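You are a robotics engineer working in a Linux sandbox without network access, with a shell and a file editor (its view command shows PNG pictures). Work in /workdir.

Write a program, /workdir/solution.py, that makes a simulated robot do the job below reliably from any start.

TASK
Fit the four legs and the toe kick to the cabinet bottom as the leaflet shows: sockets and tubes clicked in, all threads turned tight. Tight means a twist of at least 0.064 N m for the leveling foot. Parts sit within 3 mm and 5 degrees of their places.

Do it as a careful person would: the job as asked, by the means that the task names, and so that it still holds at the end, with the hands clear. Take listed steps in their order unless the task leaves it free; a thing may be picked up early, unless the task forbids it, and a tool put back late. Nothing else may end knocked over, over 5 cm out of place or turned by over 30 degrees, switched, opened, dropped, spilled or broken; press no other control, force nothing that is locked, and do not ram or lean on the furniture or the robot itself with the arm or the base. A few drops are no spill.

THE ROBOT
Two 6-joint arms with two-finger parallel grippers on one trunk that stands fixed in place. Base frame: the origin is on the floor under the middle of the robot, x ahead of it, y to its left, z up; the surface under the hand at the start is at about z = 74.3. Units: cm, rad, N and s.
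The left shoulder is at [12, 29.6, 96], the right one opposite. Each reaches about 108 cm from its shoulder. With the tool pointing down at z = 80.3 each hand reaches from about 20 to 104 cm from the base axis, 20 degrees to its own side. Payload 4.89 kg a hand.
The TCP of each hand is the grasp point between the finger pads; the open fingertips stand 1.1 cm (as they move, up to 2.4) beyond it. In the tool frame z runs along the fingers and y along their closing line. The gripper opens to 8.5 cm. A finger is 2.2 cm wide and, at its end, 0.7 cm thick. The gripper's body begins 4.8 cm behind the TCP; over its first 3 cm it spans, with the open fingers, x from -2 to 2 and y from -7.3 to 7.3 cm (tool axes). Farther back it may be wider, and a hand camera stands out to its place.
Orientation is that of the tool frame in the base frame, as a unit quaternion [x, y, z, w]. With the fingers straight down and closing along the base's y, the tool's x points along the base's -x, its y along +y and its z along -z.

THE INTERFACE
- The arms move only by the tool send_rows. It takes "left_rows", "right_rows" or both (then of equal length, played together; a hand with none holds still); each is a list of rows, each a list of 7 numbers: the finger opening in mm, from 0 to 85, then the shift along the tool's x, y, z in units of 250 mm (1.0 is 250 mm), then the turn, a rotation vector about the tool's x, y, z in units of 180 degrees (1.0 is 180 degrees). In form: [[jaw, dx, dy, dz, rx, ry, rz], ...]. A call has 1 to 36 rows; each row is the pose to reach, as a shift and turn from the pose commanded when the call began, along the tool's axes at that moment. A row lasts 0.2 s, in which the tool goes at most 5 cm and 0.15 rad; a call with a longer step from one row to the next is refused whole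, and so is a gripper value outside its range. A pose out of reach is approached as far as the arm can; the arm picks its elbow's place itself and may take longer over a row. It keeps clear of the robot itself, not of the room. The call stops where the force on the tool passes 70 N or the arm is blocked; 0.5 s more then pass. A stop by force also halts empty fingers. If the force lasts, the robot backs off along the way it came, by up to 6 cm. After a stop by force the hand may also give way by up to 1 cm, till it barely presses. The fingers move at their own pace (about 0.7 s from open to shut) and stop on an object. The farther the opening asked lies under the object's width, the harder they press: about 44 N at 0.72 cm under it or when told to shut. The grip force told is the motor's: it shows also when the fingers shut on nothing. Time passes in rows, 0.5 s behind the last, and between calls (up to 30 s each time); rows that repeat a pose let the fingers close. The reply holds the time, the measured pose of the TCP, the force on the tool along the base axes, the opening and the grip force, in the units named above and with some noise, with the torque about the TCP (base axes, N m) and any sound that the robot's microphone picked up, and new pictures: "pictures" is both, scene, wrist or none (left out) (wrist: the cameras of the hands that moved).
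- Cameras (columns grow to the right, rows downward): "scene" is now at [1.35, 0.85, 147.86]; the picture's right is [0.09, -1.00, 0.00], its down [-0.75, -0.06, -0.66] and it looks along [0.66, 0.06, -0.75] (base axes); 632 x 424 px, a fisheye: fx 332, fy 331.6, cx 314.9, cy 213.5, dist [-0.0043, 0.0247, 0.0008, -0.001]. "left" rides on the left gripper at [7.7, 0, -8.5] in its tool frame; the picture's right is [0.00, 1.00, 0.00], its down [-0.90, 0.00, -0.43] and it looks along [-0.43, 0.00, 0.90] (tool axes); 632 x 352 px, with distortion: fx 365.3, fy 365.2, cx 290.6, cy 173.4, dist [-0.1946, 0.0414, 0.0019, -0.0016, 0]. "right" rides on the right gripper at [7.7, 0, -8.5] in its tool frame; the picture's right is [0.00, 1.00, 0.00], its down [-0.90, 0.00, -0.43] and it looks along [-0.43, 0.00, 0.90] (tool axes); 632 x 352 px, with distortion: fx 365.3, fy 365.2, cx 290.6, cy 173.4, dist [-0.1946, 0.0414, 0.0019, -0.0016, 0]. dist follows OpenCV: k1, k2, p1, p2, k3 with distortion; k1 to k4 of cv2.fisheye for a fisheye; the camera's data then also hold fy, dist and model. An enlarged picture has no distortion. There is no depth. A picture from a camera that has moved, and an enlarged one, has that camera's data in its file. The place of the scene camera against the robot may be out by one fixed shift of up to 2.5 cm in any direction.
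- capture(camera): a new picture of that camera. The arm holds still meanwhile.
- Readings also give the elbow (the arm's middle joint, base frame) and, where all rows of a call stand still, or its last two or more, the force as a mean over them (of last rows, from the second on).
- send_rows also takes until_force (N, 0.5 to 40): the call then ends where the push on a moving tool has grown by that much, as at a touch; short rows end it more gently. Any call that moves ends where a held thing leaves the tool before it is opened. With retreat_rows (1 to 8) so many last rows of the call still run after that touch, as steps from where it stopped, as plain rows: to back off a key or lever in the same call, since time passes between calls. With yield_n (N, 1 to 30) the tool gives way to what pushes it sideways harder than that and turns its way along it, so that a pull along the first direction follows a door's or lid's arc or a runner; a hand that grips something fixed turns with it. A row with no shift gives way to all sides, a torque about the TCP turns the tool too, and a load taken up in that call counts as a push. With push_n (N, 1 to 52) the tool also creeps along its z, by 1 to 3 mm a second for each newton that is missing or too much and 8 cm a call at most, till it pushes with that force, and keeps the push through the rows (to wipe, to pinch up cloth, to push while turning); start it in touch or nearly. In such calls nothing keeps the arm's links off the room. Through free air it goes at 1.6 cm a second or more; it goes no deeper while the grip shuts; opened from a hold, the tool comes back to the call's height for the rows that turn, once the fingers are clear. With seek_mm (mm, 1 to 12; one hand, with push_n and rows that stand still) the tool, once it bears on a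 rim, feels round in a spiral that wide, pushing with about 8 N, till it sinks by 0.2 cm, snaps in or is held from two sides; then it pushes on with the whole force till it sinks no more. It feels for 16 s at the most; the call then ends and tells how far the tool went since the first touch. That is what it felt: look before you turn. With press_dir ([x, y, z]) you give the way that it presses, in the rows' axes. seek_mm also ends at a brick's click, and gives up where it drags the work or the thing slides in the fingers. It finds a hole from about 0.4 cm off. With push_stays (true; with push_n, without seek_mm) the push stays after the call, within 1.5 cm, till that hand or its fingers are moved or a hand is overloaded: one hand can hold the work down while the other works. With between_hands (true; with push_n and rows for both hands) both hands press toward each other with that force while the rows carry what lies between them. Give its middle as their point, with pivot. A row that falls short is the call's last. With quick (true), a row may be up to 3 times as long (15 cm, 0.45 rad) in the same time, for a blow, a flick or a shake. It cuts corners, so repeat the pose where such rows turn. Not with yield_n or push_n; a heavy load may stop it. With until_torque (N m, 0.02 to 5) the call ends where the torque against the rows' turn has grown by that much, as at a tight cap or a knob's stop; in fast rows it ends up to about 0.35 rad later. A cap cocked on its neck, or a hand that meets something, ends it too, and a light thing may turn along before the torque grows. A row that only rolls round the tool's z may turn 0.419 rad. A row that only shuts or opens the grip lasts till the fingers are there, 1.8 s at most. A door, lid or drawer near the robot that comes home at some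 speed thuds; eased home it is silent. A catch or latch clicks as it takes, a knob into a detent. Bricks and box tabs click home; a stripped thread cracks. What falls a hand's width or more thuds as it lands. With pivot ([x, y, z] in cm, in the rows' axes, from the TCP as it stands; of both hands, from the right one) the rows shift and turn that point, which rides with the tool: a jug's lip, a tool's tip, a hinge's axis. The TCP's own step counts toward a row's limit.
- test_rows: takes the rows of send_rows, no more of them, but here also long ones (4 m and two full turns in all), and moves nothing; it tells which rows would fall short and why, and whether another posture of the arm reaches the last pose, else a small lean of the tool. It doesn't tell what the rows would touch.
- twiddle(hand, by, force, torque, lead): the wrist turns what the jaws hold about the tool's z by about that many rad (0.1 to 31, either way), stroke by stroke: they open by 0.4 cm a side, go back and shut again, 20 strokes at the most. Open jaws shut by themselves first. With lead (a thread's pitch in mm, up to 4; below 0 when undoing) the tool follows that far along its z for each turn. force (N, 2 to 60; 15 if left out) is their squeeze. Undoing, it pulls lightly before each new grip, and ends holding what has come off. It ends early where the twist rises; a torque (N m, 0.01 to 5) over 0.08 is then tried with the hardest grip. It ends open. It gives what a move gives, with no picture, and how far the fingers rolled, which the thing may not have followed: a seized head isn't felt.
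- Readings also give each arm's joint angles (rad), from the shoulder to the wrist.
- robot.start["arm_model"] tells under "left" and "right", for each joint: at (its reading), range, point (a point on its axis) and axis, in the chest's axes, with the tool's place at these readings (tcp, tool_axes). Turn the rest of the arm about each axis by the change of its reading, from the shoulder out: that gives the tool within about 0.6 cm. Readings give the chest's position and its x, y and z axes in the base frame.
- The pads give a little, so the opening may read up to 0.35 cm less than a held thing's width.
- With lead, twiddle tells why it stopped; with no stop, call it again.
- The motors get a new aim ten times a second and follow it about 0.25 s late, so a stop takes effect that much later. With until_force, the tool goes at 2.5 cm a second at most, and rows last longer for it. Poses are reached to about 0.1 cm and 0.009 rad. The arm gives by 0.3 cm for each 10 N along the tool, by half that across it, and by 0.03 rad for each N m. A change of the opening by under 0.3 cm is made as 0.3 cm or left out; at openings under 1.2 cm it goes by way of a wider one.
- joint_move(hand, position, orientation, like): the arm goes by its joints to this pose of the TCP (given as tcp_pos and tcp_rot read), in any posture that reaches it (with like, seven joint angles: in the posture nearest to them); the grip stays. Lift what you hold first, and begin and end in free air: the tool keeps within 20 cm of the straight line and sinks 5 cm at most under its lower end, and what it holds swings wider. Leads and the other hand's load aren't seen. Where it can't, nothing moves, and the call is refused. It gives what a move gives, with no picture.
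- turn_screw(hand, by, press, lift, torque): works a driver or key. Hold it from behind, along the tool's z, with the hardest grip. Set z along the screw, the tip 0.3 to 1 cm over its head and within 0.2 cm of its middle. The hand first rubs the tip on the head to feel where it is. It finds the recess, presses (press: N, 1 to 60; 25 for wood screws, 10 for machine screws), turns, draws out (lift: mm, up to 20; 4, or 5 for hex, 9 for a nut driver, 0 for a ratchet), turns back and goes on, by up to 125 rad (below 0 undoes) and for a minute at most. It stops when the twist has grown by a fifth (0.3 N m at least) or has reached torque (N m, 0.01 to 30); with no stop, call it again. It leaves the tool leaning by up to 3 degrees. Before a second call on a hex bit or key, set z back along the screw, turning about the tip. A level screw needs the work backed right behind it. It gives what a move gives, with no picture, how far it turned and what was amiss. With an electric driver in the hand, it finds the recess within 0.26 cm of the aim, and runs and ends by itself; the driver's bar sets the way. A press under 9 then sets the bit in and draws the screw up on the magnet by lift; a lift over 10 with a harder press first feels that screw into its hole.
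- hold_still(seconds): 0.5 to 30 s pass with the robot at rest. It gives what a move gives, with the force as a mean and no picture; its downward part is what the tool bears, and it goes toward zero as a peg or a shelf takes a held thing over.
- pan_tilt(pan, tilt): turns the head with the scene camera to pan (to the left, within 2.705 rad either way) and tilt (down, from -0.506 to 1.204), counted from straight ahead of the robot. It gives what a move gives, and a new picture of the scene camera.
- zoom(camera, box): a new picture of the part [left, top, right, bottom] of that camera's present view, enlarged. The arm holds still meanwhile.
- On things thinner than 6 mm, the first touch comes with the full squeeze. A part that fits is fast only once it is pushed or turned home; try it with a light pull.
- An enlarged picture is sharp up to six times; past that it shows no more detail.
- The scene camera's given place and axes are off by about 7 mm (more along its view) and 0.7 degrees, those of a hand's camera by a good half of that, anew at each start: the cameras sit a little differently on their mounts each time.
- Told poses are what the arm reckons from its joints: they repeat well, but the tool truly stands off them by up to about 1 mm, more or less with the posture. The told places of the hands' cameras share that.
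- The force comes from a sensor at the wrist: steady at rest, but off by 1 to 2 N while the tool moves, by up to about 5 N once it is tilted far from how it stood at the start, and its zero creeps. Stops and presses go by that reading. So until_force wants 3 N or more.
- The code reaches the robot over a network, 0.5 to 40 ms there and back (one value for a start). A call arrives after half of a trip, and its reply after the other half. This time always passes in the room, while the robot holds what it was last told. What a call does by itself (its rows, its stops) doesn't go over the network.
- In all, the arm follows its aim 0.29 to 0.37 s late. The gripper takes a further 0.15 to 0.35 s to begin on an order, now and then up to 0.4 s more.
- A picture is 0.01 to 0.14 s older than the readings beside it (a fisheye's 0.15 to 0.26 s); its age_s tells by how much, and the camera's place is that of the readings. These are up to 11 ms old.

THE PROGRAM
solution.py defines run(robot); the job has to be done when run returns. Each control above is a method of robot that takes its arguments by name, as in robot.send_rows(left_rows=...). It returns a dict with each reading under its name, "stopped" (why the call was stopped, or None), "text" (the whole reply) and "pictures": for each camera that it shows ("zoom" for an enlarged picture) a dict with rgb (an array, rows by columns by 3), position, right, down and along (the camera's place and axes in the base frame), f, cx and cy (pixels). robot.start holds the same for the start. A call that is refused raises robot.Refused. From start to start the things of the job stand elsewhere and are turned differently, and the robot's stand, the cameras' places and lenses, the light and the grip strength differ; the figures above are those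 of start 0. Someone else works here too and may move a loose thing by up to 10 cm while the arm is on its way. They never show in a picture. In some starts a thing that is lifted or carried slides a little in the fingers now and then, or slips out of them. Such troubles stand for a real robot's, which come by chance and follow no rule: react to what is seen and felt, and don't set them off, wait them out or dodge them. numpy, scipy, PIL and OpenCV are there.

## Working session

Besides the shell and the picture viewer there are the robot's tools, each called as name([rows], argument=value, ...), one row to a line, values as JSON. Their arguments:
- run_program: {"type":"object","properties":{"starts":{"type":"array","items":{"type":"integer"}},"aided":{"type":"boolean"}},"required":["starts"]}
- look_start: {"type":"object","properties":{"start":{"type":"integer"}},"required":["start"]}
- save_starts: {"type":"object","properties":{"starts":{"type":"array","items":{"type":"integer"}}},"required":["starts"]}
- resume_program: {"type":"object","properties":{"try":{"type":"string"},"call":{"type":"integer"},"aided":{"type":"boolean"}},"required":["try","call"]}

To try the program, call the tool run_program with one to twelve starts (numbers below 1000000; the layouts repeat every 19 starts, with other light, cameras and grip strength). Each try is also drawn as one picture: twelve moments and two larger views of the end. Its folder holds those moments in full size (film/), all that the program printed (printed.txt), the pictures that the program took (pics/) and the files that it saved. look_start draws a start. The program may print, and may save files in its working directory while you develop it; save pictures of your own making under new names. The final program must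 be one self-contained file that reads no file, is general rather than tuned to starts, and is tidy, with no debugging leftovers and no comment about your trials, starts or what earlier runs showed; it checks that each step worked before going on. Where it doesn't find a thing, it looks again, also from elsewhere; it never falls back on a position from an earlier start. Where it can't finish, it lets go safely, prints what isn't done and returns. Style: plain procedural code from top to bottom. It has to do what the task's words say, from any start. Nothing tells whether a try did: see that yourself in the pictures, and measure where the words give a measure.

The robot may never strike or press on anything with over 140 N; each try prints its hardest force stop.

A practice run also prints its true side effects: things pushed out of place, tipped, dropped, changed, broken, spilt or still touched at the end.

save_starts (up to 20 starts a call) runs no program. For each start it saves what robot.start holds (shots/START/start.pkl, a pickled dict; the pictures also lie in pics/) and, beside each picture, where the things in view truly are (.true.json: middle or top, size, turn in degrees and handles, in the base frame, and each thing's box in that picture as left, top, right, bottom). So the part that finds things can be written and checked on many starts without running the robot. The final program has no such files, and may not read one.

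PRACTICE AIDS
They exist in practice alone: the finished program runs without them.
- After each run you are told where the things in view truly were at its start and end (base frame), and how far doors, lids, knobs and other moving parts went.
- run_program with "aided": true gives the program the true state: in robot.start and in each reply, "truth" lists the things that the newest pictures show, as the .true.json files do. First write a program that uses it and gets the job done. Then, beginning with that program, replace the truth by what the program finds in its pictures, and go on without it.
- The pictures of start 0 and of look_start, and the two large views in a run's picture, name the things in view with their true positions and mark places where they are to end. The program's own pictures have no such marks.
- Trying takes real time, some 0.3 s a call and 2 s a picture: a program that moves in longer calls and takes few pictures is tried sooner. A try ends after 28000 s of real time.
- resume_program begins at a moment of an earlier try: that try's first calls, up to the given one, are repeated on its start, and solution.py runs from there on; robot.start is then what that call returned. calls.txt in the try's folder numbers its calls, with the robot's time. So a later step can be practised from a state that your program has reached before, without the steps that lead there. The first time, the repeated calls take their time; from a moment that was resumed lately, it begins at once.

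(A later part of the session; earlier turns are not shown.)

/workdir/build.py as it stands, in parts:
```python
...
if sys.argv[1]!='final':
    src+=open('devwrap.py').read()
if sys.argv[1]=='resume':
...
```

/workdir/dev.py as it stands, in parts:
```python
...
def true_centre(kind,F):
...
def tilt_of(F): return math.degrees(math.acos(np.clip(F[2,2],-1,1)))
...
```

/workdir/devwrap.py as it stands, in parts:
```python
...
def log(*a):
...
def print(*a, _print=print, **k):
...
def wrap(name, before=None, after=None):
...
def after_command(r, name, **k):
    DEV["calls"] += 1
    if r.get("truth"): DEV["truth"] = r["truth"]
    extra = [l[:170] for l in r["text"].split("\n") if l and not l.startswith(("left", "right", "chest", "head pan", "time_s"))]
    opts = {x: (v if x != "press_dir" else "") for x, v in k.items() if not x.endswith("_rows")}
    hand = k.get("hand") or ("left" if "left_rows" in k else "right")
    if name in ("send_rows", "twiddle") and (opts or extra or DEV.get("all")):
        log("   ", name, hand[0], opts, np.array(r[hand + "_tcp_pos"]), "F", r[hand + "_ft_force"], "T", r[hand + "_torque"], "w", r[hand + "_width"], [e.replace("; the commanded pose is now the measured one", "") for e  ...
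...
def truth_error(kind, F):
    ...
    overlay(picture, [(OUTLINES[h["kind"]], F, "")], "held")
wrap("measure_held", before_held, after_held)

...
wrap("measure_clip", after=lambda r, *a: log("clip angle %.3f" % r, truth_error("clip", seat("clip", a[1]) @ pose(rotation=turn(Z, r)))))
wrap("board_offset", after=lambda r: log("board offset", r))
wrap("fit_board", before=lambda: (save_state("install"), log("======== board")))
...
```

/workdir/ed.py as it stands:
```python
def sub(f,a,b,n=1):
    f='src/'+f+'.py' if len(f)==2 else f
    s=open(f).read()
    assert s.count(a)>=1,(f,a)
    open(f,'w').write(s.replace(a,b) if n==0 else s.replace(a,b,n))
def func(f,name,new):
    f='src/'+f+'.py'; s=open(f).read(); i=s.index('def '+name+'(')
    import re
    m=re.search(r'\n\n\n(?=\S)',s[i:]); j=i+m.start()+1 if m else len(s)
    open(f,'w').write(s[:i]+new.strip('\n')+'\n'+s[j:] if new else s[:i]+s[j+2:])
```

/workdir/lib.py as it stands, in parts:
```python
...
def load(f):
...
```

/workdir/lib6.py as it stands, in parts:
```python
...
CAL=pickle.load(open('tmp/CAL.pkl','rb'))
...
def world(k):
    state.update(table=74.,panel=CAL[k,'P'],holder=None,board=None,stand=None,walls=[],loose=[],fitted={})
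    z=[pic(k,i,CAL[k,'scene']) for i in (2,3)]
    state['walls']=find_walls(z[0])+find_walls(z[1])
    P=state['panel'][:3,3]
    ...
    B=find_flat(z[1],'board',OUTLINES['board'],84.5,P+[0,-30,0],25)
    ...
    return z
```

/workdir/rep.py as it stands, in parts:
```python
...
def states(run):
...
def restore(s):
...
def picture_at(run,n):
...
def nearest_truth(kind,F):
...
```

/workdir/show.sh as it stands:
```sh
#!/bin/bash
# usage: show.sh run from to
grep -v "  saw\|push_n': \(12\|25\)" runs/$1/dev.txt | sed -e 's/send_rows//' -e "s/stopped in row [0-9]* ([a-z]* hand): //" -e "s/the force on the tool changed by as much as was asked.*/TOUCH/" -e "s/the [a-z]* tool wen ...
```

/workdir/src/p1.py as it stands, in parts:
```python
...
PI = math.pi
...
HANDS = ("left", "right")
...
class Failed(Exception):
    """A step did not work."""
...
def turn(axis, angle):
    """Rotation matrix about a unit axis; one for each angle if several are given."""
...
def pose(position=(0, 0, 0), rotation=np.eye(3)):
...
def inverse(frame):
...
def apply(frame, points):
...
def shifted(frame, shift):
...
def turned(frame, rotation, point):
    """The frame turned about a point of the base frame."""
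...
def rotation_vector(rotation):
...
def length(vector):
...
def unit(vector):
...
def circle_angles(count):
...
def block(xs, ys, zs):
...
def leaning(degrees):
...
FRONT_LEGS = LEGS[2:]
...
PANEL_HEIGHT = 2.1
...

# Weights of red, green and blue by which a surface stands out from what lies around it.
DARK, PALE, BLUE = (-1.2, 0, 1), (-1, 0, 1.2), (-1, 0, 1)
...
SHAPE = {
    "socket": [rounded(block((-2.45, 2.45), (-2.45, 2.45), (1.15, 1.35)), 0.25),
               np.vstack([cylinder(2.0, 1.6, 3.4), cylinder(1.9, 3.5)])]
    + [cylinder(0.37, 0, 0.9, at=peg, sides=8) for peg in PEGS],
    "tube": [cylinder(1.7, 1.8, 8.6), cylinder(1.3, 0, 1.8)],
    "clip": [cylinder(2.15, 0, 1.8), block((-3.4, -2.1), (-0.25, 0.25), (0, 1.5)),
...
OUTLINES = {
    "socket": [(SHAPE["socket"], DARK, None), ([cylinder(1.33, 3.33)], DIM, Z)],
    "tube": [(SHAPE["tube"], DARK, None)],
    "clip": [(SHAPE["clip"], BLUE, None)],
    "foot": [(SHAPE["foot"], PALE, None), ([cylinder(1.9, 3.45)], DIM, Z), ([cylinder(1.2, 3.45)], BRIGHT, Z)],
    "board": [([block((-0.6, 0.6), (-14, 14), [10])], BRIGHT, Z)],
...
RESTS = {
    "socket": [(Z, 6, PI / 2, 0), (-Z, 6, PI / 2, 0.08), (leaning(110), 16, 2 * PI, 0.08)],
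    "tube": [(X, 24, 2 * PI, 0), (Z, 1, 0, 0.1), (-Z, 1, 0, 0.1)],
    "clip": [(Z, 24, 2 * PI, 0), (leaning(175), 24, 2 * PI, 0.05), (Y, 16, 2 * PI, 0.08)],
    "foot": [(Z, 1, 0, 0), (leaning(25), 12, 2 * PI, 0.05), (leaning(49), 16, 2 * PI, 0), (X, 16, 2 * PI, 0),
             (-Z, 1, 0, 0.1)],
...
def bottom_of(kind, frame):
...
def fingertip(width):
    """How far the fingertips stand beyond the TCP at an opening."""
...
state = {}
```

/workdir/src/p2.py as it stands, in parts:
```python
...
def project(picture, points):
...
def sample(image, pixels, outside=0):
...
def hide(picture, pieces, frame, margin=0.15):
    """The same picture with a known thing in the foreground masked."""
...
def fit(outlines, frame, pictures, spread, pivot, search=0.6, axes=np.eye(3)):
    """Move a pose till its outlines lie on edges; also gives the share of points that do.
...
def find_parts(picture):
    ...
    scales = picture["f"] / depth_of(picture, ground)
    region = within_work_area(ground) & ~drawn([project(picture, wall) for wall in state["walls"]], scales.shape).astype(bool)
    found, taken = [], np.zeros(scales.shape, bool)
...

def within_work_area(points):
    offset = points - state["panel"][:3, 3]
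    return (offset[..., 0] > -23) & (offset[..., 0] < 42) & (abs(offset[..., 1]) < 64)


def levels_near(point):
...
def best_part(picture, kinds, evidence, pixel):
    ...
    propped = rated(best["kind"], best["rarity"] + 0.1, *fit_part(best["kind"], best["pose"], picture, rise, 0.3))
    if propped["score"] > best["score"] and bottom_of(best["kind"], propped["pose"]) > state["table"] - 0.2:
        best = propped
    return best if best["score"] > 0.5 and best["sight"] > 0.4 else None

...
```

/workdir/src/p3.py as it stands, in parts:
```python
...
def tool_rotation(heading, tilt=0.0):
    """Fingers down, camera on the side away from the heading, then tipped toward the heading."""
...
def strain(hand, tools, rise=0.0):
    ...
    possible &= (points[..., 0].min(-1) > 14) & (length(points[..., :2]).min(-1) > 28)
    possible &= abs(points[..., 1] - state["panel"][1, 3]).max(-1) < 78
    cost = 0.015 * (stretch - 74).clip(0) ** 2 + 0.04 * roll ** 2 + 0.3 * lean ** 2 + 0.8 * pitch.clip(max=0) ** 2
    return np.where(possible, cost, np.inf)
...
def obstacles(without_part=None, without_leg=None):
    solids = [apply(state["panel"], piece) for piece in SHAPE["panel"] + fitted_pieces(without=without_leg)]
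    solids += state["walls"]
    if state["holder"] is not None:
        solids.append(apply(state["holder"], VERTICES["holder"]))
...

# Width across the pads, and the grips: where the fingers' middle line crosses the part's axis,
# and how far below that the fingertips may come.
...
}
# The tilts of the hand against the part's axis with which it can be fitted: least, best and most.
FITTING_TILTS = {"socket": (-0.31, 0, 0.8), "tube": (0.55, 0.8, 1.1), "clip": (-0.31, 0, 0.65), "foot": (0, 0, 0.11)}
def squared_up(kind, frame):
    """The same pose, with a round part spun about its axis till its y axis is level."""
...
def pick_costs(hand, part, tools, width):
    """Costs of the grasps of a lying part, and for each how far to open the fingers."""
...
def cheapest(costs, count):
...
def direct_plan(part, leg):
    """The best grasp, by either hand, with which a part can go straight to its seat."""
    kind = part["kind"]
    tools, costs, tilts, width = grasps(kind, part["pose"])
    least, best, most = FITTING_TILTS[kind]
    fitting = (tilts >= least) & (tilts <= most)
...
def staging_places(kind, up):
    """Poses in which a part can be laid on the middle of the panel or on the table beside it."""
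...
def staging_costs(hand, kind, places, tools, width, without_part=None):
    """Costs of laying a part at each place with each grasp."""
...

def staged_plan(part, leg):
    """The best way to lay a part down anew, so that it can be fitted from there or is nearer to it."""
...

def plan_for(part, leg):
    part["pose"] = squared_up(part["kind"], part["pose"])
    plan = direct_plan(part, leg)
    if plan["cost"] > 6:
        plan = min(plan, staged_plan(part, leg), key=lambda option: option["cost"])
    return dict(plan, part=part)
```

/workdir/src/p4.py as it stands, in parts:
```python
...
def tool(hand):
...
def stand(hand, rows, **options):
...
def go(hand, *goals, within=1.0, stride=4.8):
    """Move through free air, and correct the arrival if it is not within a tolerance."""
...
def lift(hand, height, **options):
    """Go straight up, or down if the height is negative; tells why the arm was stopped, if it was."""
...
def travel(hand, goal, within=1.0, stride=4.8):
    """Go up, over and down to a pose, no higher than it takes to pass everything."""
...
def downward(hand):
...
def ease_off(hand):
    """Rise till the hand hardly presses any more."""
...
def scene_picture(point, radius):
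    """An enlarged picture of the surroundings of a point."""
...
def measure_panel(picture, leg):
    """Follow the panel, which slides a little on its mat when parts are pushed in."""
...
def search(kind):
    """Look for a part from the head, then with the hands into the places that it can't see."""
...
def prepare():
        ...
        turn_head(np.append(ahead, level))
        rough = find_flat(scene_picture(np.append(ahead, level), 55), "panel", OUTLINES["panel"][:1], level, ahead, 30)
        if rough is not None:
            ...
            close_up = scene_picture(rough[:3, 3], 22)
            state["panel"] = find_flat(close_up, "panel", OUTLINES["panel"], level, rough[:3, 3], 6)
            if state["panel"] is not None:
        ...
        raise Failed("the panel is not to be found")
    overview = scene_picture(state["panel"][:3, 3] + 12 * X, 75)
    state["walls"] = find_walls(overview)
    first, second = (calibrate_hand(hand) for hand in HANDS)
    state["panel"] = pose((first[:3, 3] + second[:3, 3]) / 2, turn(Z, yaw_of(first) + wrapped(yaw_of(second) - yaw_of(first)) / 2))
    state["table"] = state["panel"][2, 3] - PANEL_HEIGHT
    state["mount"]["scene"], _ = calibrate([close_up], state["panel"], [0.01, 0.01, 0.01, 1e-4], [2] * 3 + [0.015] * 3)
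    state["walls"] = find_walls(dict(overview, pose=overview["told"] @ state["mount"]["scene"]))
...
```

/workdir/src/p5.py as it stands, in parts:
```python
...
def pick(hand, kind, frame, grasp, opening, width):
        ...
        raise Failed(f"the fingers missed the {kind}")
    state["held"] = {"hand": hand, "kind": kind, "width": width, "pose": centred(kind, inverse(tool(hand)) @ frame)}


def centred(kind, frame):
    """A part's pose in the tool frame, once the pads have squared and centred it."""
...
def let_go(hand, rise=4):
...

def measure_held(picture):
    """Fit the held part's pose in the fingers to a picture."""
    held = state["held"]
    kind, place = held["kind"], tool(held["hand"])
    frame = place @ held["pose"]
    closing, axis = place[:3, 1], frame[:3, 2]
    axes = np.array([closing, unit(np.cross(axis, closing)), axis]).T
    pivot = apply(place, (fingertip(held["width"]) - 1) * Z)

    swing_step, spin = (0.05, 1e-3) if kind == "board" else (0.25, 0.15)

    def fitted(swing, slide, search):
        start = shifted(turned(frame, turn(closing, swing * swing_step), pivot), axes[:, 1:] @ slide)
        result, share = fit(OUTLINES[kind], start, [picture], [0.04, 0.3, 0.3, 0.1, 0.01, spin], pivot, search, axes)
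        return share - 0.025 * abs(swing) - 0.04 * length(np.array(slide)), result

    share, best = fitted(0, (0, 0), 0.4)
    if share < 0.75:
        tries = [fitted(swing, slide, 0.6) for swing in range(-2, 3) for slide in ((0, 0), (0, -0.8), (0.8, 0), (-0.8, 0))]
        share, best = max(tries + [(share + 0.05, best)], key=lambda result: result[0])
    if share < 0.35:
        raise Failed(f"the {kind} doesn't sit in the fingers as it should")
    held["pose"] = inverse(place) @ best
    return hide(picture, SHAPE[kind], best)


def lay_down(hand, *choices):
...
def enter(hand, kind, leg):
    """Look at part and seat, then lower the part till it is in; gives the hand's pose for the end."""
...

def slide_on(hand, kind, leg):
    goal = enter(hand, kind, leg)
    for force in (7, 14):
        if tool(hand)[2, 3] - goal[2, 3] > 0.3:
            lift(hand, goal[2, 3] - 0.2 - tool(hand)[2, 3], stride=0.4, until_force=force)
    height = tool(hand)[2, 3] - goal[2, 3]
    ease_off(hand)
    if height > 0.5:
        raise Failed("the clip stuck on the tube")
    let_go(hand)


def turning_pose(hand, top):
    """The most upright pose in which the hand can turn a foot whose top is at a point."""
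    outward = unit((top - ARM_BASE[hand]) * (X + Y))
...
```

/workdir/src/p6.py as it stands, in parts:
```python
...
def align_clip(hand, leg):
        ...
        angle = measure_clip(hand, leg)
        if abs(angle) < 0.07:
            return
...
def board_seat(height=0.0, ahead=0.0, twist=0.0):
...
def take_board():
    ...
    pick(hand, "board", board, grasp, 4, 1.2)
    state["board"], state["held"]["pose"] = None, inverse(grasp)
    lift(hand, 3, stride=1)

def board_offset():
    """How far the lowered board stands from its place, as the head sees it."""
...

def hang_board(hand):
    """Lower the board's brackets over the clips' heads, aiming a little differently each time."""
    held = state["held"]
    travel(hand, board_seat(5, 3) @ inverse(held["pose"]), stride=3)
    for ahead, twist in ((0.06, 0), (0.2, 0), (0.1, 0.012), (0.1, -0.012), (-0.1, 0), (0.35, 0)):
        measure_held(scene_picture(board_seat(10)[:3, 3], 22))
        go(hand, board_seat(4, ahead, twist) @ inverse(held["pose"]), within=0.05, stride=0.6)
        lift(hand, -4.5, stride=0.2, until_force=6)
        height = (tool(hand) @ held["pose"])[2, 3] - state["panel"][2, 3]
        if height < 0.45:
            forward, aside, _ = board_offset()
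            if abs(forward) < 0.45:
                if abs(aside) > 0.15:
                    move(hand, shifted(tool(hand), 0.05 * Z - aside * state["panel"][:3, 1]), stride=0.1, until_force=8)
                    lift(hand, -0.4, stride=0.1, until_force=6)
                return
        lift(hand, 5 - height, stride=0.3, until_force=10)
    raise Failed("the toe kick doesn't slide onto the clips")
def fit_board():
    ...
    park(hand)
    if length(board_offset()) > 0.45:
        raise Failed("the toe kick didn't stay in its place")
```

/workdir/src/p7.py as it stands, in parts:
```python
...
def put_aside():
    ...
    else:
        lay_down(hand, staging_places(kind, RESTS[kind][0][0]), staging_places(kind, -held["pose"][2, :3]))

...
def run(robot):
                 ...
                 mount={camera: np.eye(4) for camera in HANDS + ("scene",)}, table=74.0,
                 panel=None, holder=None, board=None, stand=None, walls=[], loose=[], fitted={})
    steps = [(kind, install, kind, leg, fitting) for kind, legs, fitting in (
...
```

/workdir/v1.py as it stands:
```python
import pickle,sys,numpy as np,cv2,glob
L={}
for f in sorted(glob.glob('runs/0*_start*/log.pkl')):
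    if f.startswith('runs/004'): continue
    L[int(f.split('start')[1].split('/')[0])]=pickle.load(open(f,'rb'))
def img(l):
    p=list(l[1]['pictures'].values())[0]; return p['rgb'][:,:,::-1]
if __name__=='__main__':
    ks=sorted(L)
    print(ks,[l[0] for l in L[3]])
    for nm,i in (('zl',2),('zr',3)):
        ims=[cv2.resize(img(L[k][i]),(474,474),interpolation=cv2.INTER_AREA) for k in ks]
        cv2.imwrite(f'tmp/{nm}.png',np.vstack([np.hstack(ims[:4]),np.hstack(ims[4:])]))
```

```bash
cd /workdir && cat > t16.py <<'EOF'
exec(open('rep.py').read())
import collections
cases=[]
for run in sorted(glob.glob('runs/015*/states.pkl')):
    run=run.split('/')[1]; lines=open(f'runs/{run}/dev.txt').read().split('\n')
    for s in states(run):
        if s[1]!='held': continue
        l=[l for l in lines if l.startswith(f'[{s[0]} ') and ' held ' in l]
        m=l and re.search(r'\[([^\[\]]*)\] err\[([^\]]*)\] tilt\d+/(\d+)',l[0])
        if not m: continue
        restore(s)
        if state['held']['kind']=='board': continue
        est,err=(np.array(g.split(),float) for g in m.groups()[:2])
        cases.append((s,picture_at(run,s[0]),est-err,int(m[3]),run))
def ev(spread):
    D=collections.defaultdict(list)
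    for s,p,c,tilt,run in cases:
        restore(s); h=state['held']; kind=h['kind']; place=tool(h['hand']); frame=place@h['pose']
        closing,axis=place[:3,1],frame[:3,2]; axes=np.array([closing,unit(np.cross(axis,closing)),axis]).T
        pivot=apply(place,(fingertip(h['width'])-1)*Z)
        F,sh=fit(OUTLINES[kind],frame,[p],spread,pivot,0.4,axes)
        e=true_centre(kind,F)-c-[0.06,0,0]
        if kind=='clip' and tilt>2: continue
        D[kind].append([*(axes.T@e),tilt_of(F)-tilt,sh])
    print(spread)
    for k,v in D.items(): v=np.array(v); print('   ',k,len(v),'rms',np.sqrt((v[:,:4]**2).mean(0)),'max',abs(v[:,:4]).max(0),'share',v[:,4].mean().round(2),v[:,4].min().round(2))
for sp in ([0.04,0.3,0.3,0.1,0.01,0.15],[0.04,0.3,0.3,0.005,0.003,0.15],[0.02,0.04,0.02,0.003,0.002,0.15],[0.01,0.015,0.01,0.002,0.002,0.15],[1e-4]*5+[0.15]): ev(sp)
EOF
python3 t16.py
```

```text
[0.04, 0.3, 0.3, 0.1, 0.01, 0.15]
    socket 16 rms [0.06 0.07 0.08 1.85] max [0.12 0.15 0.15 3.25] share 0.89 0.77
    tube 19 rms [0.07 0.11 0.07 0.95] max [0.16 0.24 0.16 3.04] share 0.81 0.49
    clip 7 rms [0.06 0.05 0.13 1.62] max [0.1  0.1  0.23 2.66] share 0.99 0.94
    foot 8 rms [0.07 0.08 0.11 0.34] max [0.11 0.18 0.19 0.55] share 0.92 0.81
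[0.04, 0.3, 0.3, 0.005, 0.003, 0.15]
    socket 16 rms [0.06 0.06 0.07 0.75] max [0.12 0.13 0.13 2.81] share 0.88 0.7
    tube 19 rms [0.07 0.11 0.07 0.32] max [0.16 0.18 0.15 0.63] share 0.8 0.59
    clip 7 rms [0.06 0.05 0.08 2.54] max [0.1  0.09 0.14 6.68] share 0.97 0.79
    foot 8 rms [0.07 0.08 0.11 0.36] max [0.11 0.19 0.2  0.61] share 0.92 0.81
[0.02, 0.04, 0.02, 0.003, 0.002, 0.15]
    socket 16 rms [0.07 0.05 0.05 0.74] max [0.11 0.09 0.07 2.76] share 0.83 0.7
    tube 19 rms [0.07 0.11 0.06 0.32] max [0.14 0.37 0.15 0.63] share 0.77 0.52
    clip 7 rms [0.05 0.08 0.19 2.52] max [0.1  0.15 0.46 6.64] share 0.83 0.54
    foot 8 rms [0.07 0.07 0.08 0.35] max [0.11 0.14 0.15 0.59] share 0.92 0.8
[0.01, 0.015, 0.01, 0.002, 0.002, 0.15]
    socket 16 rms [0.07 0.06 0.05 0.74] max [0.12 0.1  0.08 2.75] share 0.79 0.57
    tube 19 rms [0.07 0.11 0.07 0.32] max [0.15 0.39 0.15 0.65] share 0.7 0.49
    clip 7 rms [0.05 0.09 0.19 2.53] max [0.1  0.18 0.46 6.65] share 0.76 0.52
    foot 8 rms [0.07 0.06 0.08 0.37] max [0.11 0.11 0.14 0.61] share 0.85 0.54
[0.0001, 0.0001, 0.0001, 0.0001, 0.0001, 0.15]
    socket 16 rms [0.07 0.06 0.05 0.74] max [0.12 0.11 0.07 2.74] share 0.76 0.42
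    tube 19 rms [0.07 0.11 0.07 0.32] max [0.15 0.39 0.15 0.66] share 0.69 0.44
    clip 7 rms [0.05 0.09 0.19 2.53] max [0.11 0.19 0.46 6.66] share 0.68 0.48
    foot 8 rms [0.07 0.06 0.08 0.36] max [0.12 0.09 0.14 0.61] share 0.76 0.31
```

```bash
cd /workdir && python3 - <<'EOF'
import cv2,numpy as np,glob
a=cv2.imread('runs/015_start1/o0370_held.jpg'); b=cv2.imread('runs/015_start1/o0376_panel.jpg'); c=cv2.imread(sorted(glob.glob('runs/015_start9/o*_held.jpg'))[-1]); d=cv2.imread(sorted(glob.glob('runs/015_start9/o*_panel.jpg'))[-1])
cv2.imwrite('tmp/a.png',np.vstack([np.hstack([a[130:560],b[100:530]]),np.hstack([c[130:560],d[100:530]])]))
EOF
./show.sh 015_start9 0 400 | grep -v "stops so far: 1, the hardest at 82 N'\]" | tail -14 | cut -c1-150
```

```text
[330 t1150] panel share 0.56 moved [-0.06 0.18 0. ] -0.0121 [81.33 16.67 75.27] err[0.03 0.07 0.07] tilt0/0 yaw-1.2/-91.0
[330 t1150] clip angle 0.025 [75.11 6.98 79.92] err[0.01 0.08 0.02] tilt0/0 yaw0.2/-90.0
[332 t1153] panel share 0.59 moved [-0.03 -0.02 -0.01] 0.0009 [81.29 16.65 75.26] err[-0.01 0.05 0.06] tilt0/0 yaw-1.2/-91.0
[332 t1153] clip angle -0.067 [75.5 26.63 79.91] err[0.1 0.13 0.01] tilt0/0 yaw-5.0/-95.0
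[337 t1166] picked [ 90.84 -16.47 83.29] w 1.21
[341 t1176] held board share 0.64 moved [-0.03 -0.03 -0.04] [ 0.4 0.3 -0. ] [68.21 16.76 86.3 ] err[-0.59 -0.04 0. ] tilt1/0 yaw-0.6/-91.0
[344 t1184] r {'until_force': 6} [71.46 16.94 84.9 ] F [-1.5, -0.8, 0.0] T [0.14, -0.23, 0.01] w 1.21 ['stops so far: 1, the hardest at 82 N', "TOUCH
[345 t1184] panel share 0.41 moved [-0.05 -0.14 -0. ] -0.0008 [81.24 16.51 75.25] err[-0.06 -0.09 0.05] tilt0/0 yaw-1.2/-91.0
[345 t1184] board offset [-0.01 0.08 0. ]
[345 t1184] let go at [-9.78 0.34 -0.09]
[350 t1192] panel share 0.61 moved [-0.03 -0.04 0. ] 0.0001 [81.21 16.47 75.25] tilt0
[350 t1192] board offset [ 0.01 0.12 -0. ]
[350 t1192] PRINT The legs and the toe kick are fitted.
[350 t1192] PRINT END calls 350 time 1192.4 cpu 68 fitted 14
```

View /workdir/tmp/a.png

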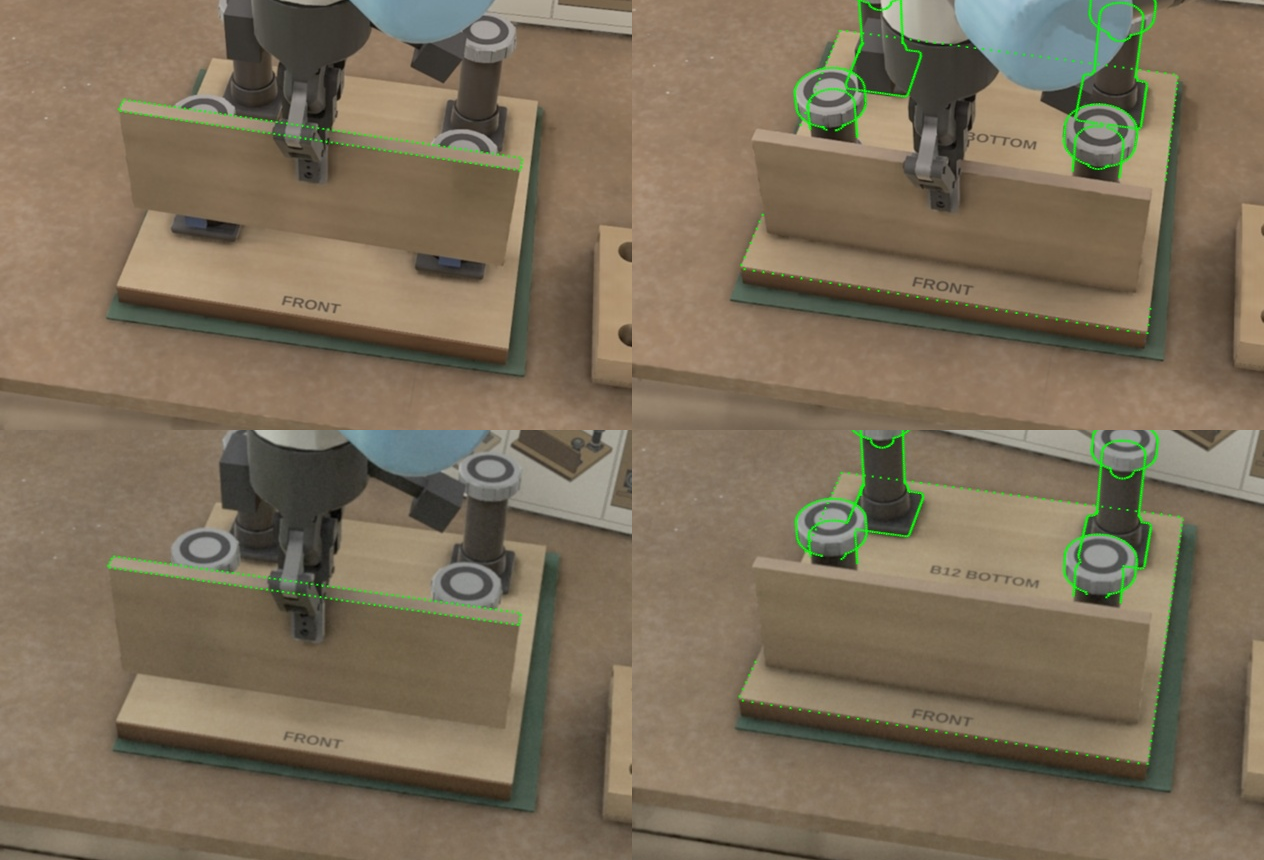

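```bash
cd /workdir && python3 - <<'EOF'
from ed import *
# ---- panel finding with an uncalibrated head
sub('p4','OUTLINES["panel"][:1], level, ahead, 30)','OUTLINES["panel"][:1], level, ahead, 30, rise=2)')
sub('p4','OUTLINES["panel"], level, rough[:3, 3], 6)','OUTLINES["panel"], level, rough[:3, 3], 6, rise=2)')
sub('p4','''    overview = scene_picture(state["panel"][:3, 3] + 12 * X, 75)
''','''    state["panel"][2, 3] = level
    state["room"] = state["panel"]
    overview = scene_picture(state["panel"][:3, 3] + 12 * X, 75)
''')
sub('p4','''    state["table"] = state["panel"][2, 3] - PANEL_HEIGHT
''','''    state["room"], state["table"] = state["panel"], state["panel"][2, 3] - PANEL_HEIGHT
''')
sub('p7','panel=None, holder','room=None, panel=None, holder')
# ---- room
sub('p1','''# Weights of red''','''# What stands round the table, in the frame of the panel as it is first found: a railing, a bench and a wall.
ROOM = [block((-110, 60), (65, 90), [23]), block((12, 60), (-90, -66), [14]), block((46, 70), (-90, 90), [120])]

# Weights of red''')
func('p2','within_work_area','''
def within_work_area(points):
    offset = points - state["room"][:3, 3]
    return (offset[..., 0] > -22) & (offset[..., 0] < 42) & (abs(offset[..., 1]) < 58)
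''')
sub('p2','''    if propped["score"] > best["score"] and bottom_of(best["kind"], propped["pose"]) > state["table"] - 0.2:
        best = propped
    return best if best["score"] > 0.5 and best["sight"] > 0.4 else None''','''    raised = bottom_of(best["kind"], propped["pose"]) - bottom_of(best["kind"], best["pose"])
    tipped = length(propped["pose"][2, :3] - best["pose"][2, :3])
    if propped["score"] > best["score"] and raised > -0.3 and (raised > 0.5 or tipped > 0.14):
        best = propped
    return best if best["score"] > (0.62 if best["kind"] == "foot" else 0.5) and best["sight"] > 0.4 else None''')
sub('p3','''    solids += state["walls"]
''','''    solids += state["walls"] + [state["room"][:3, 3] + piece for piece in ROOM]
''')
sub('p3','''    possible &= abs(points[..., 1] - state["panel"][1, 3]).max(-1) < 78
''','''    possible &= abs(points[..., 1] - state["room"][1, 3]).max(-1) < 78
''')
# ---- grasp families
s=open('src/p3.py').read()
i=s.index('# Width across the pads'); j=s.index('# The tilts of the hand')
s=s[:i]+'''# The ways to hold each part, the usual one first: the width across the pads, the point in the
# middle between them, the hand's headings, and the grips. A grip tells at what height the fingers'
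# middle line passes over that point and how far below it the fingertips may come.
BESIDE_HEAD = [angle for angle in circle_angles(24) if abs(math.sin(angle)) < 0.72]
HOLDS = {
    "socket": [(4.0, (0, 0), circle_angles(24), [(3.0, 1.25)]), (5.4, (0, 0), circle_angles(4), [(1.25, 1.2)])],
    "tube": [(3.4, (0, 0), circle_angles(48), [(5.6, 1.6), (4.4, 1.6), (7.0, 1.6), (5.6, 0.5), (3.2, 0.5), (7.4, 0.5)])],
    "clip": [(4.3, (0, 0), BESIDE_HEAD, [(1.4, 1.25)]), (5.9, (-0.8, 0), (-PI / 2, PI / 2), [(1.4, 1.25)]),
             (1.6, (-3.6, 0), (0, PI), [(1.3, 1.15)])],
    "foot": [(5.05, (0, 0), circle_angles(24), [(2.75, 1.4), (3.0, 0.9)])],
}
'''+s[j:]
open('src/p3.py','w').write(s)
func('p3','grasps','''
def grasps(kind, frame, hold):
    """Tool poses in the part's frame that come from above, their costs and their tilts."""
    width, centre, headings, grips = hold
    tilts = np.append(np.arange(-21, 21) * 0.15, [0.04, 0.07, 0.1] if kind == "foot" else [])
    heading, tilt, grip = (values.ravel() for values in np.meshgrid(headings, tilts, np.arange(len(grips))))
    crossing, drop = np.array(grips)[grip].T
    rotations = tool_rotation(heading, tilt)
    pointing = (frame[2, :3] @ rotations)[:, 1:]
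    slant = np.arccos(-pointing[:, 1].clip(-1, 1))
    beyond = ((drop - 1.1 * np.sin(slant)) / np.cos(slant).clip(0.3)).clip(0.4, 1.3)
    tools = pose([*centre, 0] + np.outer(crossing, Z) - rotations[:, :, 2] * (fingertip(width) - beyond)[:, None], rotations)
    usable = (abs(pointing[:, 0]) < 0.52) & (pointing[:, 1] < -0.42)
    if kind == "socket" and width < 5:
        usable &= abs(tilt) < 1.2
    costs = 0.25 * grip + 8 * abs(pointing[:, 0]) + 0.5 * (1 + pointing[:, 1])
    return tools[usable], costs[usable], tilt[usable]
''')
sub('p3','''    tools, costs, tilts, width = grasps(kind, part["pose"])
''','''    width = HOLDS[kind][0][0]
    tools, costs, tilts = grasps(kind, part["pose"], HOLDS[kind][0])
''')
func('p3','staged_plan','''
def staged_plan(part, leg, hold, up):
    """The best way to lay a part down anew, with a certain direction of it pointing up."""
    kind, width = part["kind"], hold[0]
    tools, costs, _ = grasps(kind, part["pose"], hold)
    places, options = staging_places(kind, up), []
    for hand in HANDS:
        picking, openings = pick_costs(hand, part, tools, width)
        good = cheapest(picking + costs, 80)
        if len(good):
            totals = staging_costs(hand, kind, places, tools[good], width, part) + (picking + costs)[good]
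            options += [{"cost": row.min() + 3, "hand": hand, "grasp": tools[choice], "opening": openings[choice], "width": width,
                         "stage": place} for place, row, choice in zip(places, totals, good[totals.argmin(1)])]
    plan = {"cost": np.inf}
    for option in sorted(options, key=lambda option: option["cost"]):
        if option["cost"] + 1.5 >= plan["cost"]:
            break
        option["cost"] += min(direct_plan({"kind": kind, "pose": option["stage"]}, leg)["cost"], 15)
        plan = min(plan, option, key=lambda option: option["cost"])
    return plan
''')
func('p3','plan_for','''
def plan_for(part, leg):
    """How to get a part to a leg: directly if that is easy, or else by way of laying it down anew."""
    kind = part["kind"]
    part["pose"] = squared_up(kind, part["pose"])
    plan = direct_plan(part, leg)
    for rank, (up, hold) in enumerate(itertools.product(LAYINGS[kind], HOLDS[kind])):
        if plan["cost"] > 6 + 3 * rank:
            staged = staged_plan(part, leg, hold, up)
            plan = min(plan, dict(staged, cost=staged["cost"] + 3 * rank), key=lambda option: option["cost"])
    return dict(plan, part=part)
''')
sub('p3','''# The tilts of the hand''','''# The directions of each part that may point up when it is laid down anew, the best one first.
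LAYINGS = {"socket": [Z, leaning(110)], "tube": [X], "clip": [Z, Y, -Y], "foot": [Z, leaning(49), X]}
# The tilts of the hand''')
sub('p7','staging_places(kind, RESTS[kind][0][0])','staging_places(kind, LAYINGS[kind][0])')
func('p5','centred','')
sub('p5','''    state["held"] = {"hand": hand, "kind": kind, "width": width, "pose": centred(kind, inverse(tool(hand)) @ frame)}
''','''    off = inverse(tool(hand)) @ goal
    along_pads = pose(off[:3, 3] * (X + Z), turn(Y, rotation_vector(off[:3, :3])[1]))
    state["held"] = {"hand": hand, "kind": kind, "width": width, "pose": along_pads @ inverse(grasp)}
''')
func('p5','measure_held','''
def measure_held(picture):
    """Fit the held part's pose in the fingers to a picture; a slight swing is put down to noise."""
    held = state["held"]
    kind, place = held["kind"], tool(held["hand"])
    frame = place @ held["pose"]
    closing, axis = place[:3, 1], frame[:3, 2]
    axes = np.array([closing, unit(np.cross(axis, closing)), axis]).T
    pivot = apply(place, (fingertip(held["width"]) - 1) * Z)

    def fitted(swing, slide, search, swing_spread=0.1):
        start = shifted(turned(frame, turn(closing, swing), pivot), axes[:, 1:] @ slide)
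        result, share = fit(OUTLINES[kind], start, [picture], [0.04, 0.3, 0.3, swing_spread, 0.004, 0.15], pivot, search, axes)
        return share - 0.1 * abs(swing) - 0.04 * length(np.array(slide)), result

    share, best = fitted(0, (0, 0), 0.4)
    if share < 0.75:
        tries = [fitted(swing, slide, 0.6) for swing in (0, -0.25, 0.25, -0.5, 0.5) for slide in ((0, 0), (0, -0.8), (0.8, 0), (-0.8, 0))]
        share, best = max(tries + [(share + 0.05, best)], key=lambda result: result[0])
    if share < 0.35:
        raise Failed(f"the {kind} doesn't sit in the fingers as it should")
    if length(best[:3, 2] - axis) < 0.07:
        best = fitted(0, (best[:3, 3] - frame[:3, 3]) @ axes[:, 1:], 0.3, 0.005)[1]
    held["pose"] = inverse(place) @ best
    return hide(picture, SHAPE[kind], best)
''')
func('p5','slide_on','''
def slide_on(hand, kind, leg):
    goal = enter(hand, kind, leg)
    for seeks_left in (3, 2, 1, 0):
        if tool(hand)[2, 3] - goal[2, 3] > 0.3:
            lift(hand, goal[2, 3] - 0.3 - tool(hand)[2, 3], stride=0.4, until_force=6)
        if tool(hand)[2, 3] - goal[2, 3] < 0.6:
            break
        if not seeks_left:
            raise Failed("the clip stuck on the tube")
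        stand(hand, 3, push_n=10, seek_mm=3, press_dir=downward(hand))
    ease_off(hand)
    let_go(hand)
''')
# ---- board
sub('p6','abs(angle) < 0.07','abs(angle) < 0.1')
sub('p6','''    state["board"], state["held"]["pose"] = None, inverse(grasp)
''','''    state["board"] = None
''')
func('p6','board_offset','''
def seen_board(picture, place):
    """The board's pose as a picture from the front shows it, within the plane of a pose near it."""
    top = apply(place, 10 * Z)
    fits = [fit(OUTLINES["board"], shifted(turned(place, turn(place[:3, 0], swing), top), -drop * Z), [picture],
                [0.01, 0.01, 1, 0.1, 1e-4, 1e-4], top, 0.6, place[:3, :3]) for swing in np.arange(-3, 4) * 0.06 for drop in (0, 1)]
    board, share = max(fits, key=lambda result: result[1] - 0.05 * board_gap(result[0], place))
    if share < 0.35:
        raise Failed("the toe kick is not seen where it should be")
    shifts = np.arange(-50, 51) * 0.04
    ends = block([-0.6], (-14, 14), np.linspace(0.6, 9.4, 32)) + shifts[:, None, None] * Y
    inner, outer = (sample(np.log(picture["rgb"] + 10), project(picture, apply(board, ends + side * Y))) for side in (-0.12, 0.12))
    contrast = length((inner - outer).reshape(len(shifts), 8, 8, 3).mean(2))
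    return board @ pose(shifts[np.sqrt(contrast).sum(1).argmax()] * Y)


def board_gap(first, second):
    """How far apart the brackets are in two poses of the board."""
    brackets = [[1, leg[1], 3.5] for leg in FRONT_LEGS]
    return length(apply(first, brackets) - apply(second, brackets)).max()
''')
func('p6','hang_board','''
def hang_board(hand):
    """Lower the board's brackets over the clips' heads, aiming a little differently each time."""
    held = state["held"]
    grasped = held["pose"]
    travel(hand, board_seat(5, 2) @ inverse(grasped), stride=3)
    for ahead, twist in ((0.14, 0), (0.28, 0), (0, 0), (0.14, 0.012), (0.14, -0.012), (0.42, 0), (-0.14, 0)):
        seen = seen_board(scene_picture(board_seat(10)[:3, 3], 22), tool(hand) @ held["pose"])
        held["pose"] = inverse(tool(hand)) @ seen if board_gap(seen, tool(hand) @ grasped) > 0.35 else grasped
        go(hand, board_seat(4, ahead, twist) @ inverse(held["pose"]), within=0.05, stride=0.6)
        lift(hand, -4.5, stride=0.2, until_force=6)
        height = (tool(hand) @ held["pose"])[2, 3] - state["panel"][2, 3]
        if height < 0.45:
            return
        lift(hand, 5 - height, stride=0.3, until_force=10)
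    raise Failed("the toe kick doesn't slide onto the clips")
''')
sub('p6','''    if length(board_offset()) > 0.45:
''','''    picture = scene_picture(board_seat(5)[:3, 3], 22)
    measure_panel(hide(picture, SHAPE["board"], board_seat(), 0.5), (0, 0))
    if board_gap(seen_board(picture, board_seat()), board_seat()) > 0.42:
''')
sub('devwrap.py','wrap("board_offset", after=lambda r: log("board offset", r))','''def after_seen(r, picture, place):
    d = inverse(place) @ r; log("board seen", d[:3, 3], "%.3f gap %.2f" % (rotation_vector(d[:3, :3])[0], board_gap(r, place)), truth_error("board", r))
wrap("seen_board", after=after_seen)''')
sub('devwrap.py','''if l and not l.startswith(("left", "right", "chest", "head pan", "time_s"))]''','''if l and not l.startswith(("left", "right", "chest", "head pan", "time_s", "stops so far", "hardest press"))]''')
EOF
cat t9.py; cat > t17.py <<'EOF'
exec(open('rep.py').read())
for run,calls in (('015_start1',(364,370)),('015_start9',(341,))):
    for s in states(run):
        if s[1]=='held' and s[0] in calls:
            restore(s); state['room']=state['panel']; p=picture_at(run,s[0]); F=tool('right')@state['held']['pose']
            for dy in (0,0.8):
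                t0=time.time(); r=seen_board(p,F@pose([0,dy,0])); d=inverse(F)@r; print(run,s[0],d[:3,3],rotation_vector(d[:3,:3]),'%.2f'%board_gap(r,F),nearest_truth('board',r)[0],'%.1fs'%(time.time()-t0))
    for n in {'015_start1':(376,383),'015_start9':(345,350)}[run]:
        p=picture_at(run,n); measure_panel(hide(p,SHAPE['board'],board_seat(),0.5),(0,0)); r=seen_board(p,board_seat()); d=inverse(board_seat())@r; print('  seated',n,d[:3,3],rotation_vector(d[:3,:3]),'%.2f'%board_gap(r,board_seat()))
EOF
python3 t17.py
```

```text
exec(open('lib6.py').read())
for k in sorted(L):
    world(k); print('start',k,state['panel'][:2,3])
    for kind,legs in (("socket", LEGS), ("tube", LEGS), ("clip", FRONT_LEGS),("foot", LEGS)):
        s=''; t0=time.time()
        for leg in legs:
            ps=[p for p in state['loose'] if p['kind']==kind and p['score']>0.55]
            if ps:
                pl=min([plan_for(p,leg) for p in ps],key=lambda p:p['cost'])
                if 'grasp' in pl:
                    g=pl['grasp']; s+=' %s%.1f%s(t%.2f)'%(pl['hand'][0],pl['cost'],'S' if pl['stage'] is not None else '',math.acos(np.clip(-g[2,2],-1,1)))
                else: s+=' NONE'+str(middle_of(kind,pl['part']['pose']).round())+str(round(tilt_of(pl['part']['pose'])))
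                state['loose']=[p for p in state['loose'] if p is not pl['part']]
            state['fitted'][kind,leg]=pose([*leg,SEATED[kind]])
        print('  ',kind,s,'%.0fs'%(time.time()-t0))
015_start1 364 [ 0.   -0.6   0.01] [ 0.  0. -0.] 0.61 [-0.46 -0.57 -0.05] 0.1s
015_start1 364 [ 0.   -0.6   0.01] [ 0.  0. -0.] 0.61 [-0.46 -0.56 -0.05] 0.1s
015_start1 370 [-0.    0.1   0.01] [ 0.01  0.   -0.  ] 0.13 [-0.5  -0.15 -0.01] 0.1s
015_start1 370 [0.   0.11 0.01] [ 0.01  0.   -0.  ] 0.13 [-0.5  -0.14 -0.02] 0.1s
  seated 376 [ 0.    0.13 -0.09] [ 0.01  0.   -0.  ] 0.19
  seated 383 [ 0.   -0.81 -0.11] [ 0.  0. -0.] 0.84
015_start9 341 [ 0.   -1.06 -0.04] [ 0.01  0.   -0.  ] 1.09 [-0.59 -1.07  0.  ] 0.1s
015_start9 341 [ 0.   -1.08 -0.04] [ 0.01  0.   -0.  ] 1.11 [-0.59 -1.09  0.  ] 0.1s
  seated 345 [-0.   -1.03 -0.01] [0. 0. 0.] 1.03
  seated 350 [-0.   -1.05  0.01] [0. 0. 0.] 1.05
```

```bash
cd /workdir && cat > t18.py <<'EOF'
exec(open('rep.py').read())
import matplotlib; matplotlib.use('Agg'); import matplotlib.pyplot as plt
fig,ax=plt.subplots(2,4,figsize=(14,5)); ax=iter(ax.ravel())
def prof(picture,board,t):
    shifts = np.arange(-50, 51) * 0.04
    ends = block([-0.6], (-14, 14), np.linspace(0.6, 9.4, 32)) + shifts[:, None, None] * Y
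    inner, outer = (sample(np.log(picture["rgb"] + 10), project(picture, apply(board, ends + side * Y))) for side in (-0.12, 0.12))
    c = length((inner - outer).reshape(len(shifts), 2, 4, 8, 3).mean(3)); a=next(ax)
    a.plot(shifts,c.mean(2)); a.plot(shifts,np.exp(np.log(c.clip(0,0.08)+0.01).mean((1,2))),'k'); a.set_title(t); a.set_ylim(0,0.25)
for run,calls in (('015_start1',(364,370)),('015_start9',(341,))):
    for s in states(run):
        if s[1]=='held' and s[0] in calls:
            restore(s); state['room']=state['panel']; prof(picture_at(run,s[0]),tool('right')@state['held']['pose'],str(s[0]))
    for n in {'015_start1':(376,383),'015_start9':(345,350)}[run]: prof(picture_at(run,n),board_seat(),str(n))
plt.tight_layout(); plt.savefig('tmp/a.png',dpi=80)
EOF
python3 t18.py
```

```text
Traceback (most recent call last):
  File "/workdir/t18.py", line 2, in <module>
    import matplotlib; matplotlib.use('Agg'); import matplotlib.pyplot as plt
    ^^^^^^^^^^^^^^^^^
ModuleNotFoundError: No module named 'matplotlib'
```

```bash
cd /workdir && cat > t18.py <<'EOF'
exec(open('rep.py').read())
from scipy.signal import find_peaks
def prof(picture,board,t):
    shifts = np.arange(-50, 51) * 0.04
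    ends = block([-0.6], (-14, 14), np.linspace(0.6, 9.4, 32)) + shifts[:, None, None] * Y
    inner, outer = (sample(np.log(picture["rgb"] + 10), project(picture, apply(board, ends + side * Y))) for side in (-0.12, 0.12))
    c = length((inner - outer).reshape(len(shifts), 2, 4, 8, 3).mean(3))
    def top(v): 
        i=find_peaks(v)[0]; i=i[np.argsort(-v[i])[:3]]; return ' '.join('%.2f:%.3f'%(shifts[k],v[k]) for k in i)
    print(t,'R',top(c[:,0].mean(1)),'| L',top(c[:,1].mean(1)),'| both',top(np.exp(np.log(c+0.003).mean((1,2)))))
for run,calls in (('015_start1',(364,370)),('015_start9',(341,))):
    for s in states(run):
        if s[1]=='held' and s[0] in calls:
            restore(s); state['room']=state['panel']; prof(picture_at(run,s[0]),tool('right')@state['held']['pose'],str(s[0]))
    for n in {'015_start1':(376,383),'015_start9':(345,350)}[run]: prof(picture_at(run,n),board_seat(),str(n))
EOF
python3 t18.py
```

```text
364 R -0.60:1.446 -0.16:0.723 -1.48:0.232 | L -0.28:0.229 1.84:0.035 0.04:0.033 | both -0.20:0.330 -0.56:0.134 -1.68:0.053
370 R -0.76:1.422 0.08:0.993 -1.64:0.268 | L -0.04:0.383 0.92:0.027 1.68:0.022 | both 0.00:0.496 -0.76:0.127 -1.60:0.061
376 R -0.88:1.281 0.08:0.573 -1.24:0.225 | L 0.00:0.381 0.52:0.065 0.44:0.064 | both 0.04:0.419 -0.88:0.102 -1.88:0.050
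383 R -0.88:1.332 0.40:0.274 -1.24:0.235 | L 0.40:0.226 1.00:0.054 1.68:0.024 | both 0.40:0.223 -0.88:0.099 -1.36:0.058
341 R -1.12:1.751 -0.08:0.669 -1.40:0.253 | L -0.16:0.333 0.20:0.026 1.48:0.025 | both -0.12:0.425 -1.12:0.146 -1.48:0.058
345 R -1.16:1.571 0.00:0.441 -1.48:0.221 | L -0.12:0.321 0.52:0.063 0.76:0.037 | both -0.04:0.305 -1.12:0.160 -1.60:0.071
350 R -1.24:1.558 0.00:0.294 -1.52:0.232 | L -0.12:0.223 0.48:0.071 0.84:0.035 | both -0.04:0.188 -1.28:0.186 -1.56:0.062
```

```bash
cd /workdir && python3 - <<'EOF'
from ed import *
sub('p6','''    contrast = length((inner - outer).reshape(len(shifts), 8, 8, 3).mean(2))
    return board @ pose(shifts[np.sqrt(contrast).sum(1).argmax()] * Y)''','''    contrasts = length((inner - outer).reshape(len(shifts), 2, 4, 8, 3).mean(3)).mean(2) + 1e-3
    return board @ pose(shifts[(1 / contrasts).sum(1).argmin()] * Y)''')
sub('lib6.py',"state.update(table=74.,","state.update(table=74.,room=CAL[k,'P'],")
EOF
python3 t17.py | cut -c1-100; cat > t19.py <<'EOF'
exec(open('lib.py').read())
import re
# planner on true layouts
def layout(k):
    T={}
    for f in glob.glob(f'shots/{k}/pics/*.true.json'):
        j=json.load(open(f)); j=j if isinstance(j,list) else j.get('things',j)
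        for t in j: T[t['name'],tuple(t['centre'])]=t
    return list(T.values())
if __name__=='__main__':
    print(json.load(open('shots/4/pics/000_scene.true.json'))[:6] if isinstance(json.load(open('shots/4/pics/000_scene.true.json')),list) else list(json.load(open('shots/4/pics/000_scene.true.json'))))
    print([(k,len(layout(k))) for k in range(19)])
EOF
ls shots | tr '\n' ' '; python3 t19.py | cut -c1-1500
```

```text
015_start1 364 [ 0.   -0.24  0.01] [ 0.  0. -0.] 0.25 [-0.45 -0.21 -0.06] 0.1s
015_start1 364 [ 0.   -0.24  0.01] [ 0.  0. -0.] 0.25 [-0.45 -0.2  -0.06] 0.1s
015_start1 370 [-0.    0.06  0.01] [ 0.01  0.   -0.  ] 0.12 [-0.5  -0.19 -0.01] 0.1s
015_start1 370 [0.   0.07 0.  ] [ 0.01  0.   -0.  ] 0.12 [-0.5  -0.18 -0.02] 0.1s
  seated 376 [ 0.    0.13 -0.09] [ 0.01  0.   -0.  ] 0.19
  seated 383 [ 0.    0.47 -0.1 ] [ 0.  0. -0.] 0.47
015_start9 341 [ 0.   -0.1  -0.03] [ 0.01  0.   -0.  ] 0.16 [-0.58 -0.11  0.01] 0.1s
015_start9 341 [ 0.   -0.08 -0.03] [ 0.01  0.   -0.  ] 0.15 [-0.58 -0.09  0.01] 0.1s
  seated 345 [-0.    0.09 -0.01] [0. 0. 0.] 0.09
  seated 350 [-0.    0.07  0.01] [0. 0. 0.] 0.07
0 1 10 11 12 13 14 15 16 17 18 2 3 4 5 6 7 8 9 ['time_s', 'things']
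[(0, 16), (1, 16), (2, 16), (3, 16), (4, 16), (5, 16), (6, 15), (7, 16), (8, 16), (9, 16), (10, 15), (11, 15), (12, 16), (13, 16), (14, 16), (15, 16), (16, 16), (17, 14), (18, 16)]
```

```bash
cd /workdir && python3 - <<'EOF'
import json
j=json.load(open('shots/4/pics/000_scene.true.json'))['things']
for t in j:
    if t['name'] in('leg tube','leveling foot'): print({k:v for k,v in t.items() if k!='box'})
EOF
grep -h "saw scene tube\|saw scene foot.*tilt49" runs/015_start{1,7}/dev.txt | awk '!s[$7]++' | head -12
```

```text
{'name': 'leg tube', 'centre': [82.9, 37.9, 75.7], 'size': [3.4, 3.4, 8.6], 'yaw': 1.0, 'tilt': 90, 'foot_top_z': [74.0, 77.4]}
{'name': 'leveling foot', 'centre': [78.9, -7.8, 76.5], 'size': [5.1, 5.1, 3.5], 'yaw': 87.0, 'tilt': 90, 'foot_top_z': [73.0, 80.0]}
{'name': 'leg tube', 'centre': [70.3, 59.5, 75.7], 'size': [3.4, 3.4, 8.6], 'yaw': 11.0, 'tilt': 90, 'foot_top_z': [74.0, 77.4]}
{'name': 'leveling foot', 'centre': [58.4, -21.9, 75.7], 'size': [5.1, 5.1, 3.5], 'yaw': 18.0, 'tilt': 0, 'foot_top_z': [74.0, 77.5]}
{'name': 'leg tube', 'centre': [94.9, 40.2, 75.7], 'size': [3.4, 3.4, 8.6], 'yaw': -29.0, 'tilt': 90, 'foot_top_z': [74.0, 77.4]}
{'name': 'leveling foot', 'centre': [70.0, -23.8, 75.7], 'size': [5.1, 5.1, 3.5], 'yaw': -177.0, 'tilt': 0, 'foot_top_z': [74.0, 77.5]}
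{'name': 'leg tube', 'centre': [66.1, 46.1, 75.7], 'size': [3.4, 3.4, 8.6], 'yaw': 31.0, 'tilt': 90, 'foot_top_z': [74.0, 77.4]}
{'name': 'leveling foot', 'centre': [68.4, -37.5, 75.7], 'size': [5.1, 5.1, 3.5], 'yaw': -67.0, 'tilt': 0, 'foot_top_z': [74.0, 77.5]}
[35 t64]   saw scene foot 1.07 s1.00 [ 56.22 -25.72  75.62] err[ 0.02 -0.12 -0.08] tilt49/50 yaw58.6/-8.0
```

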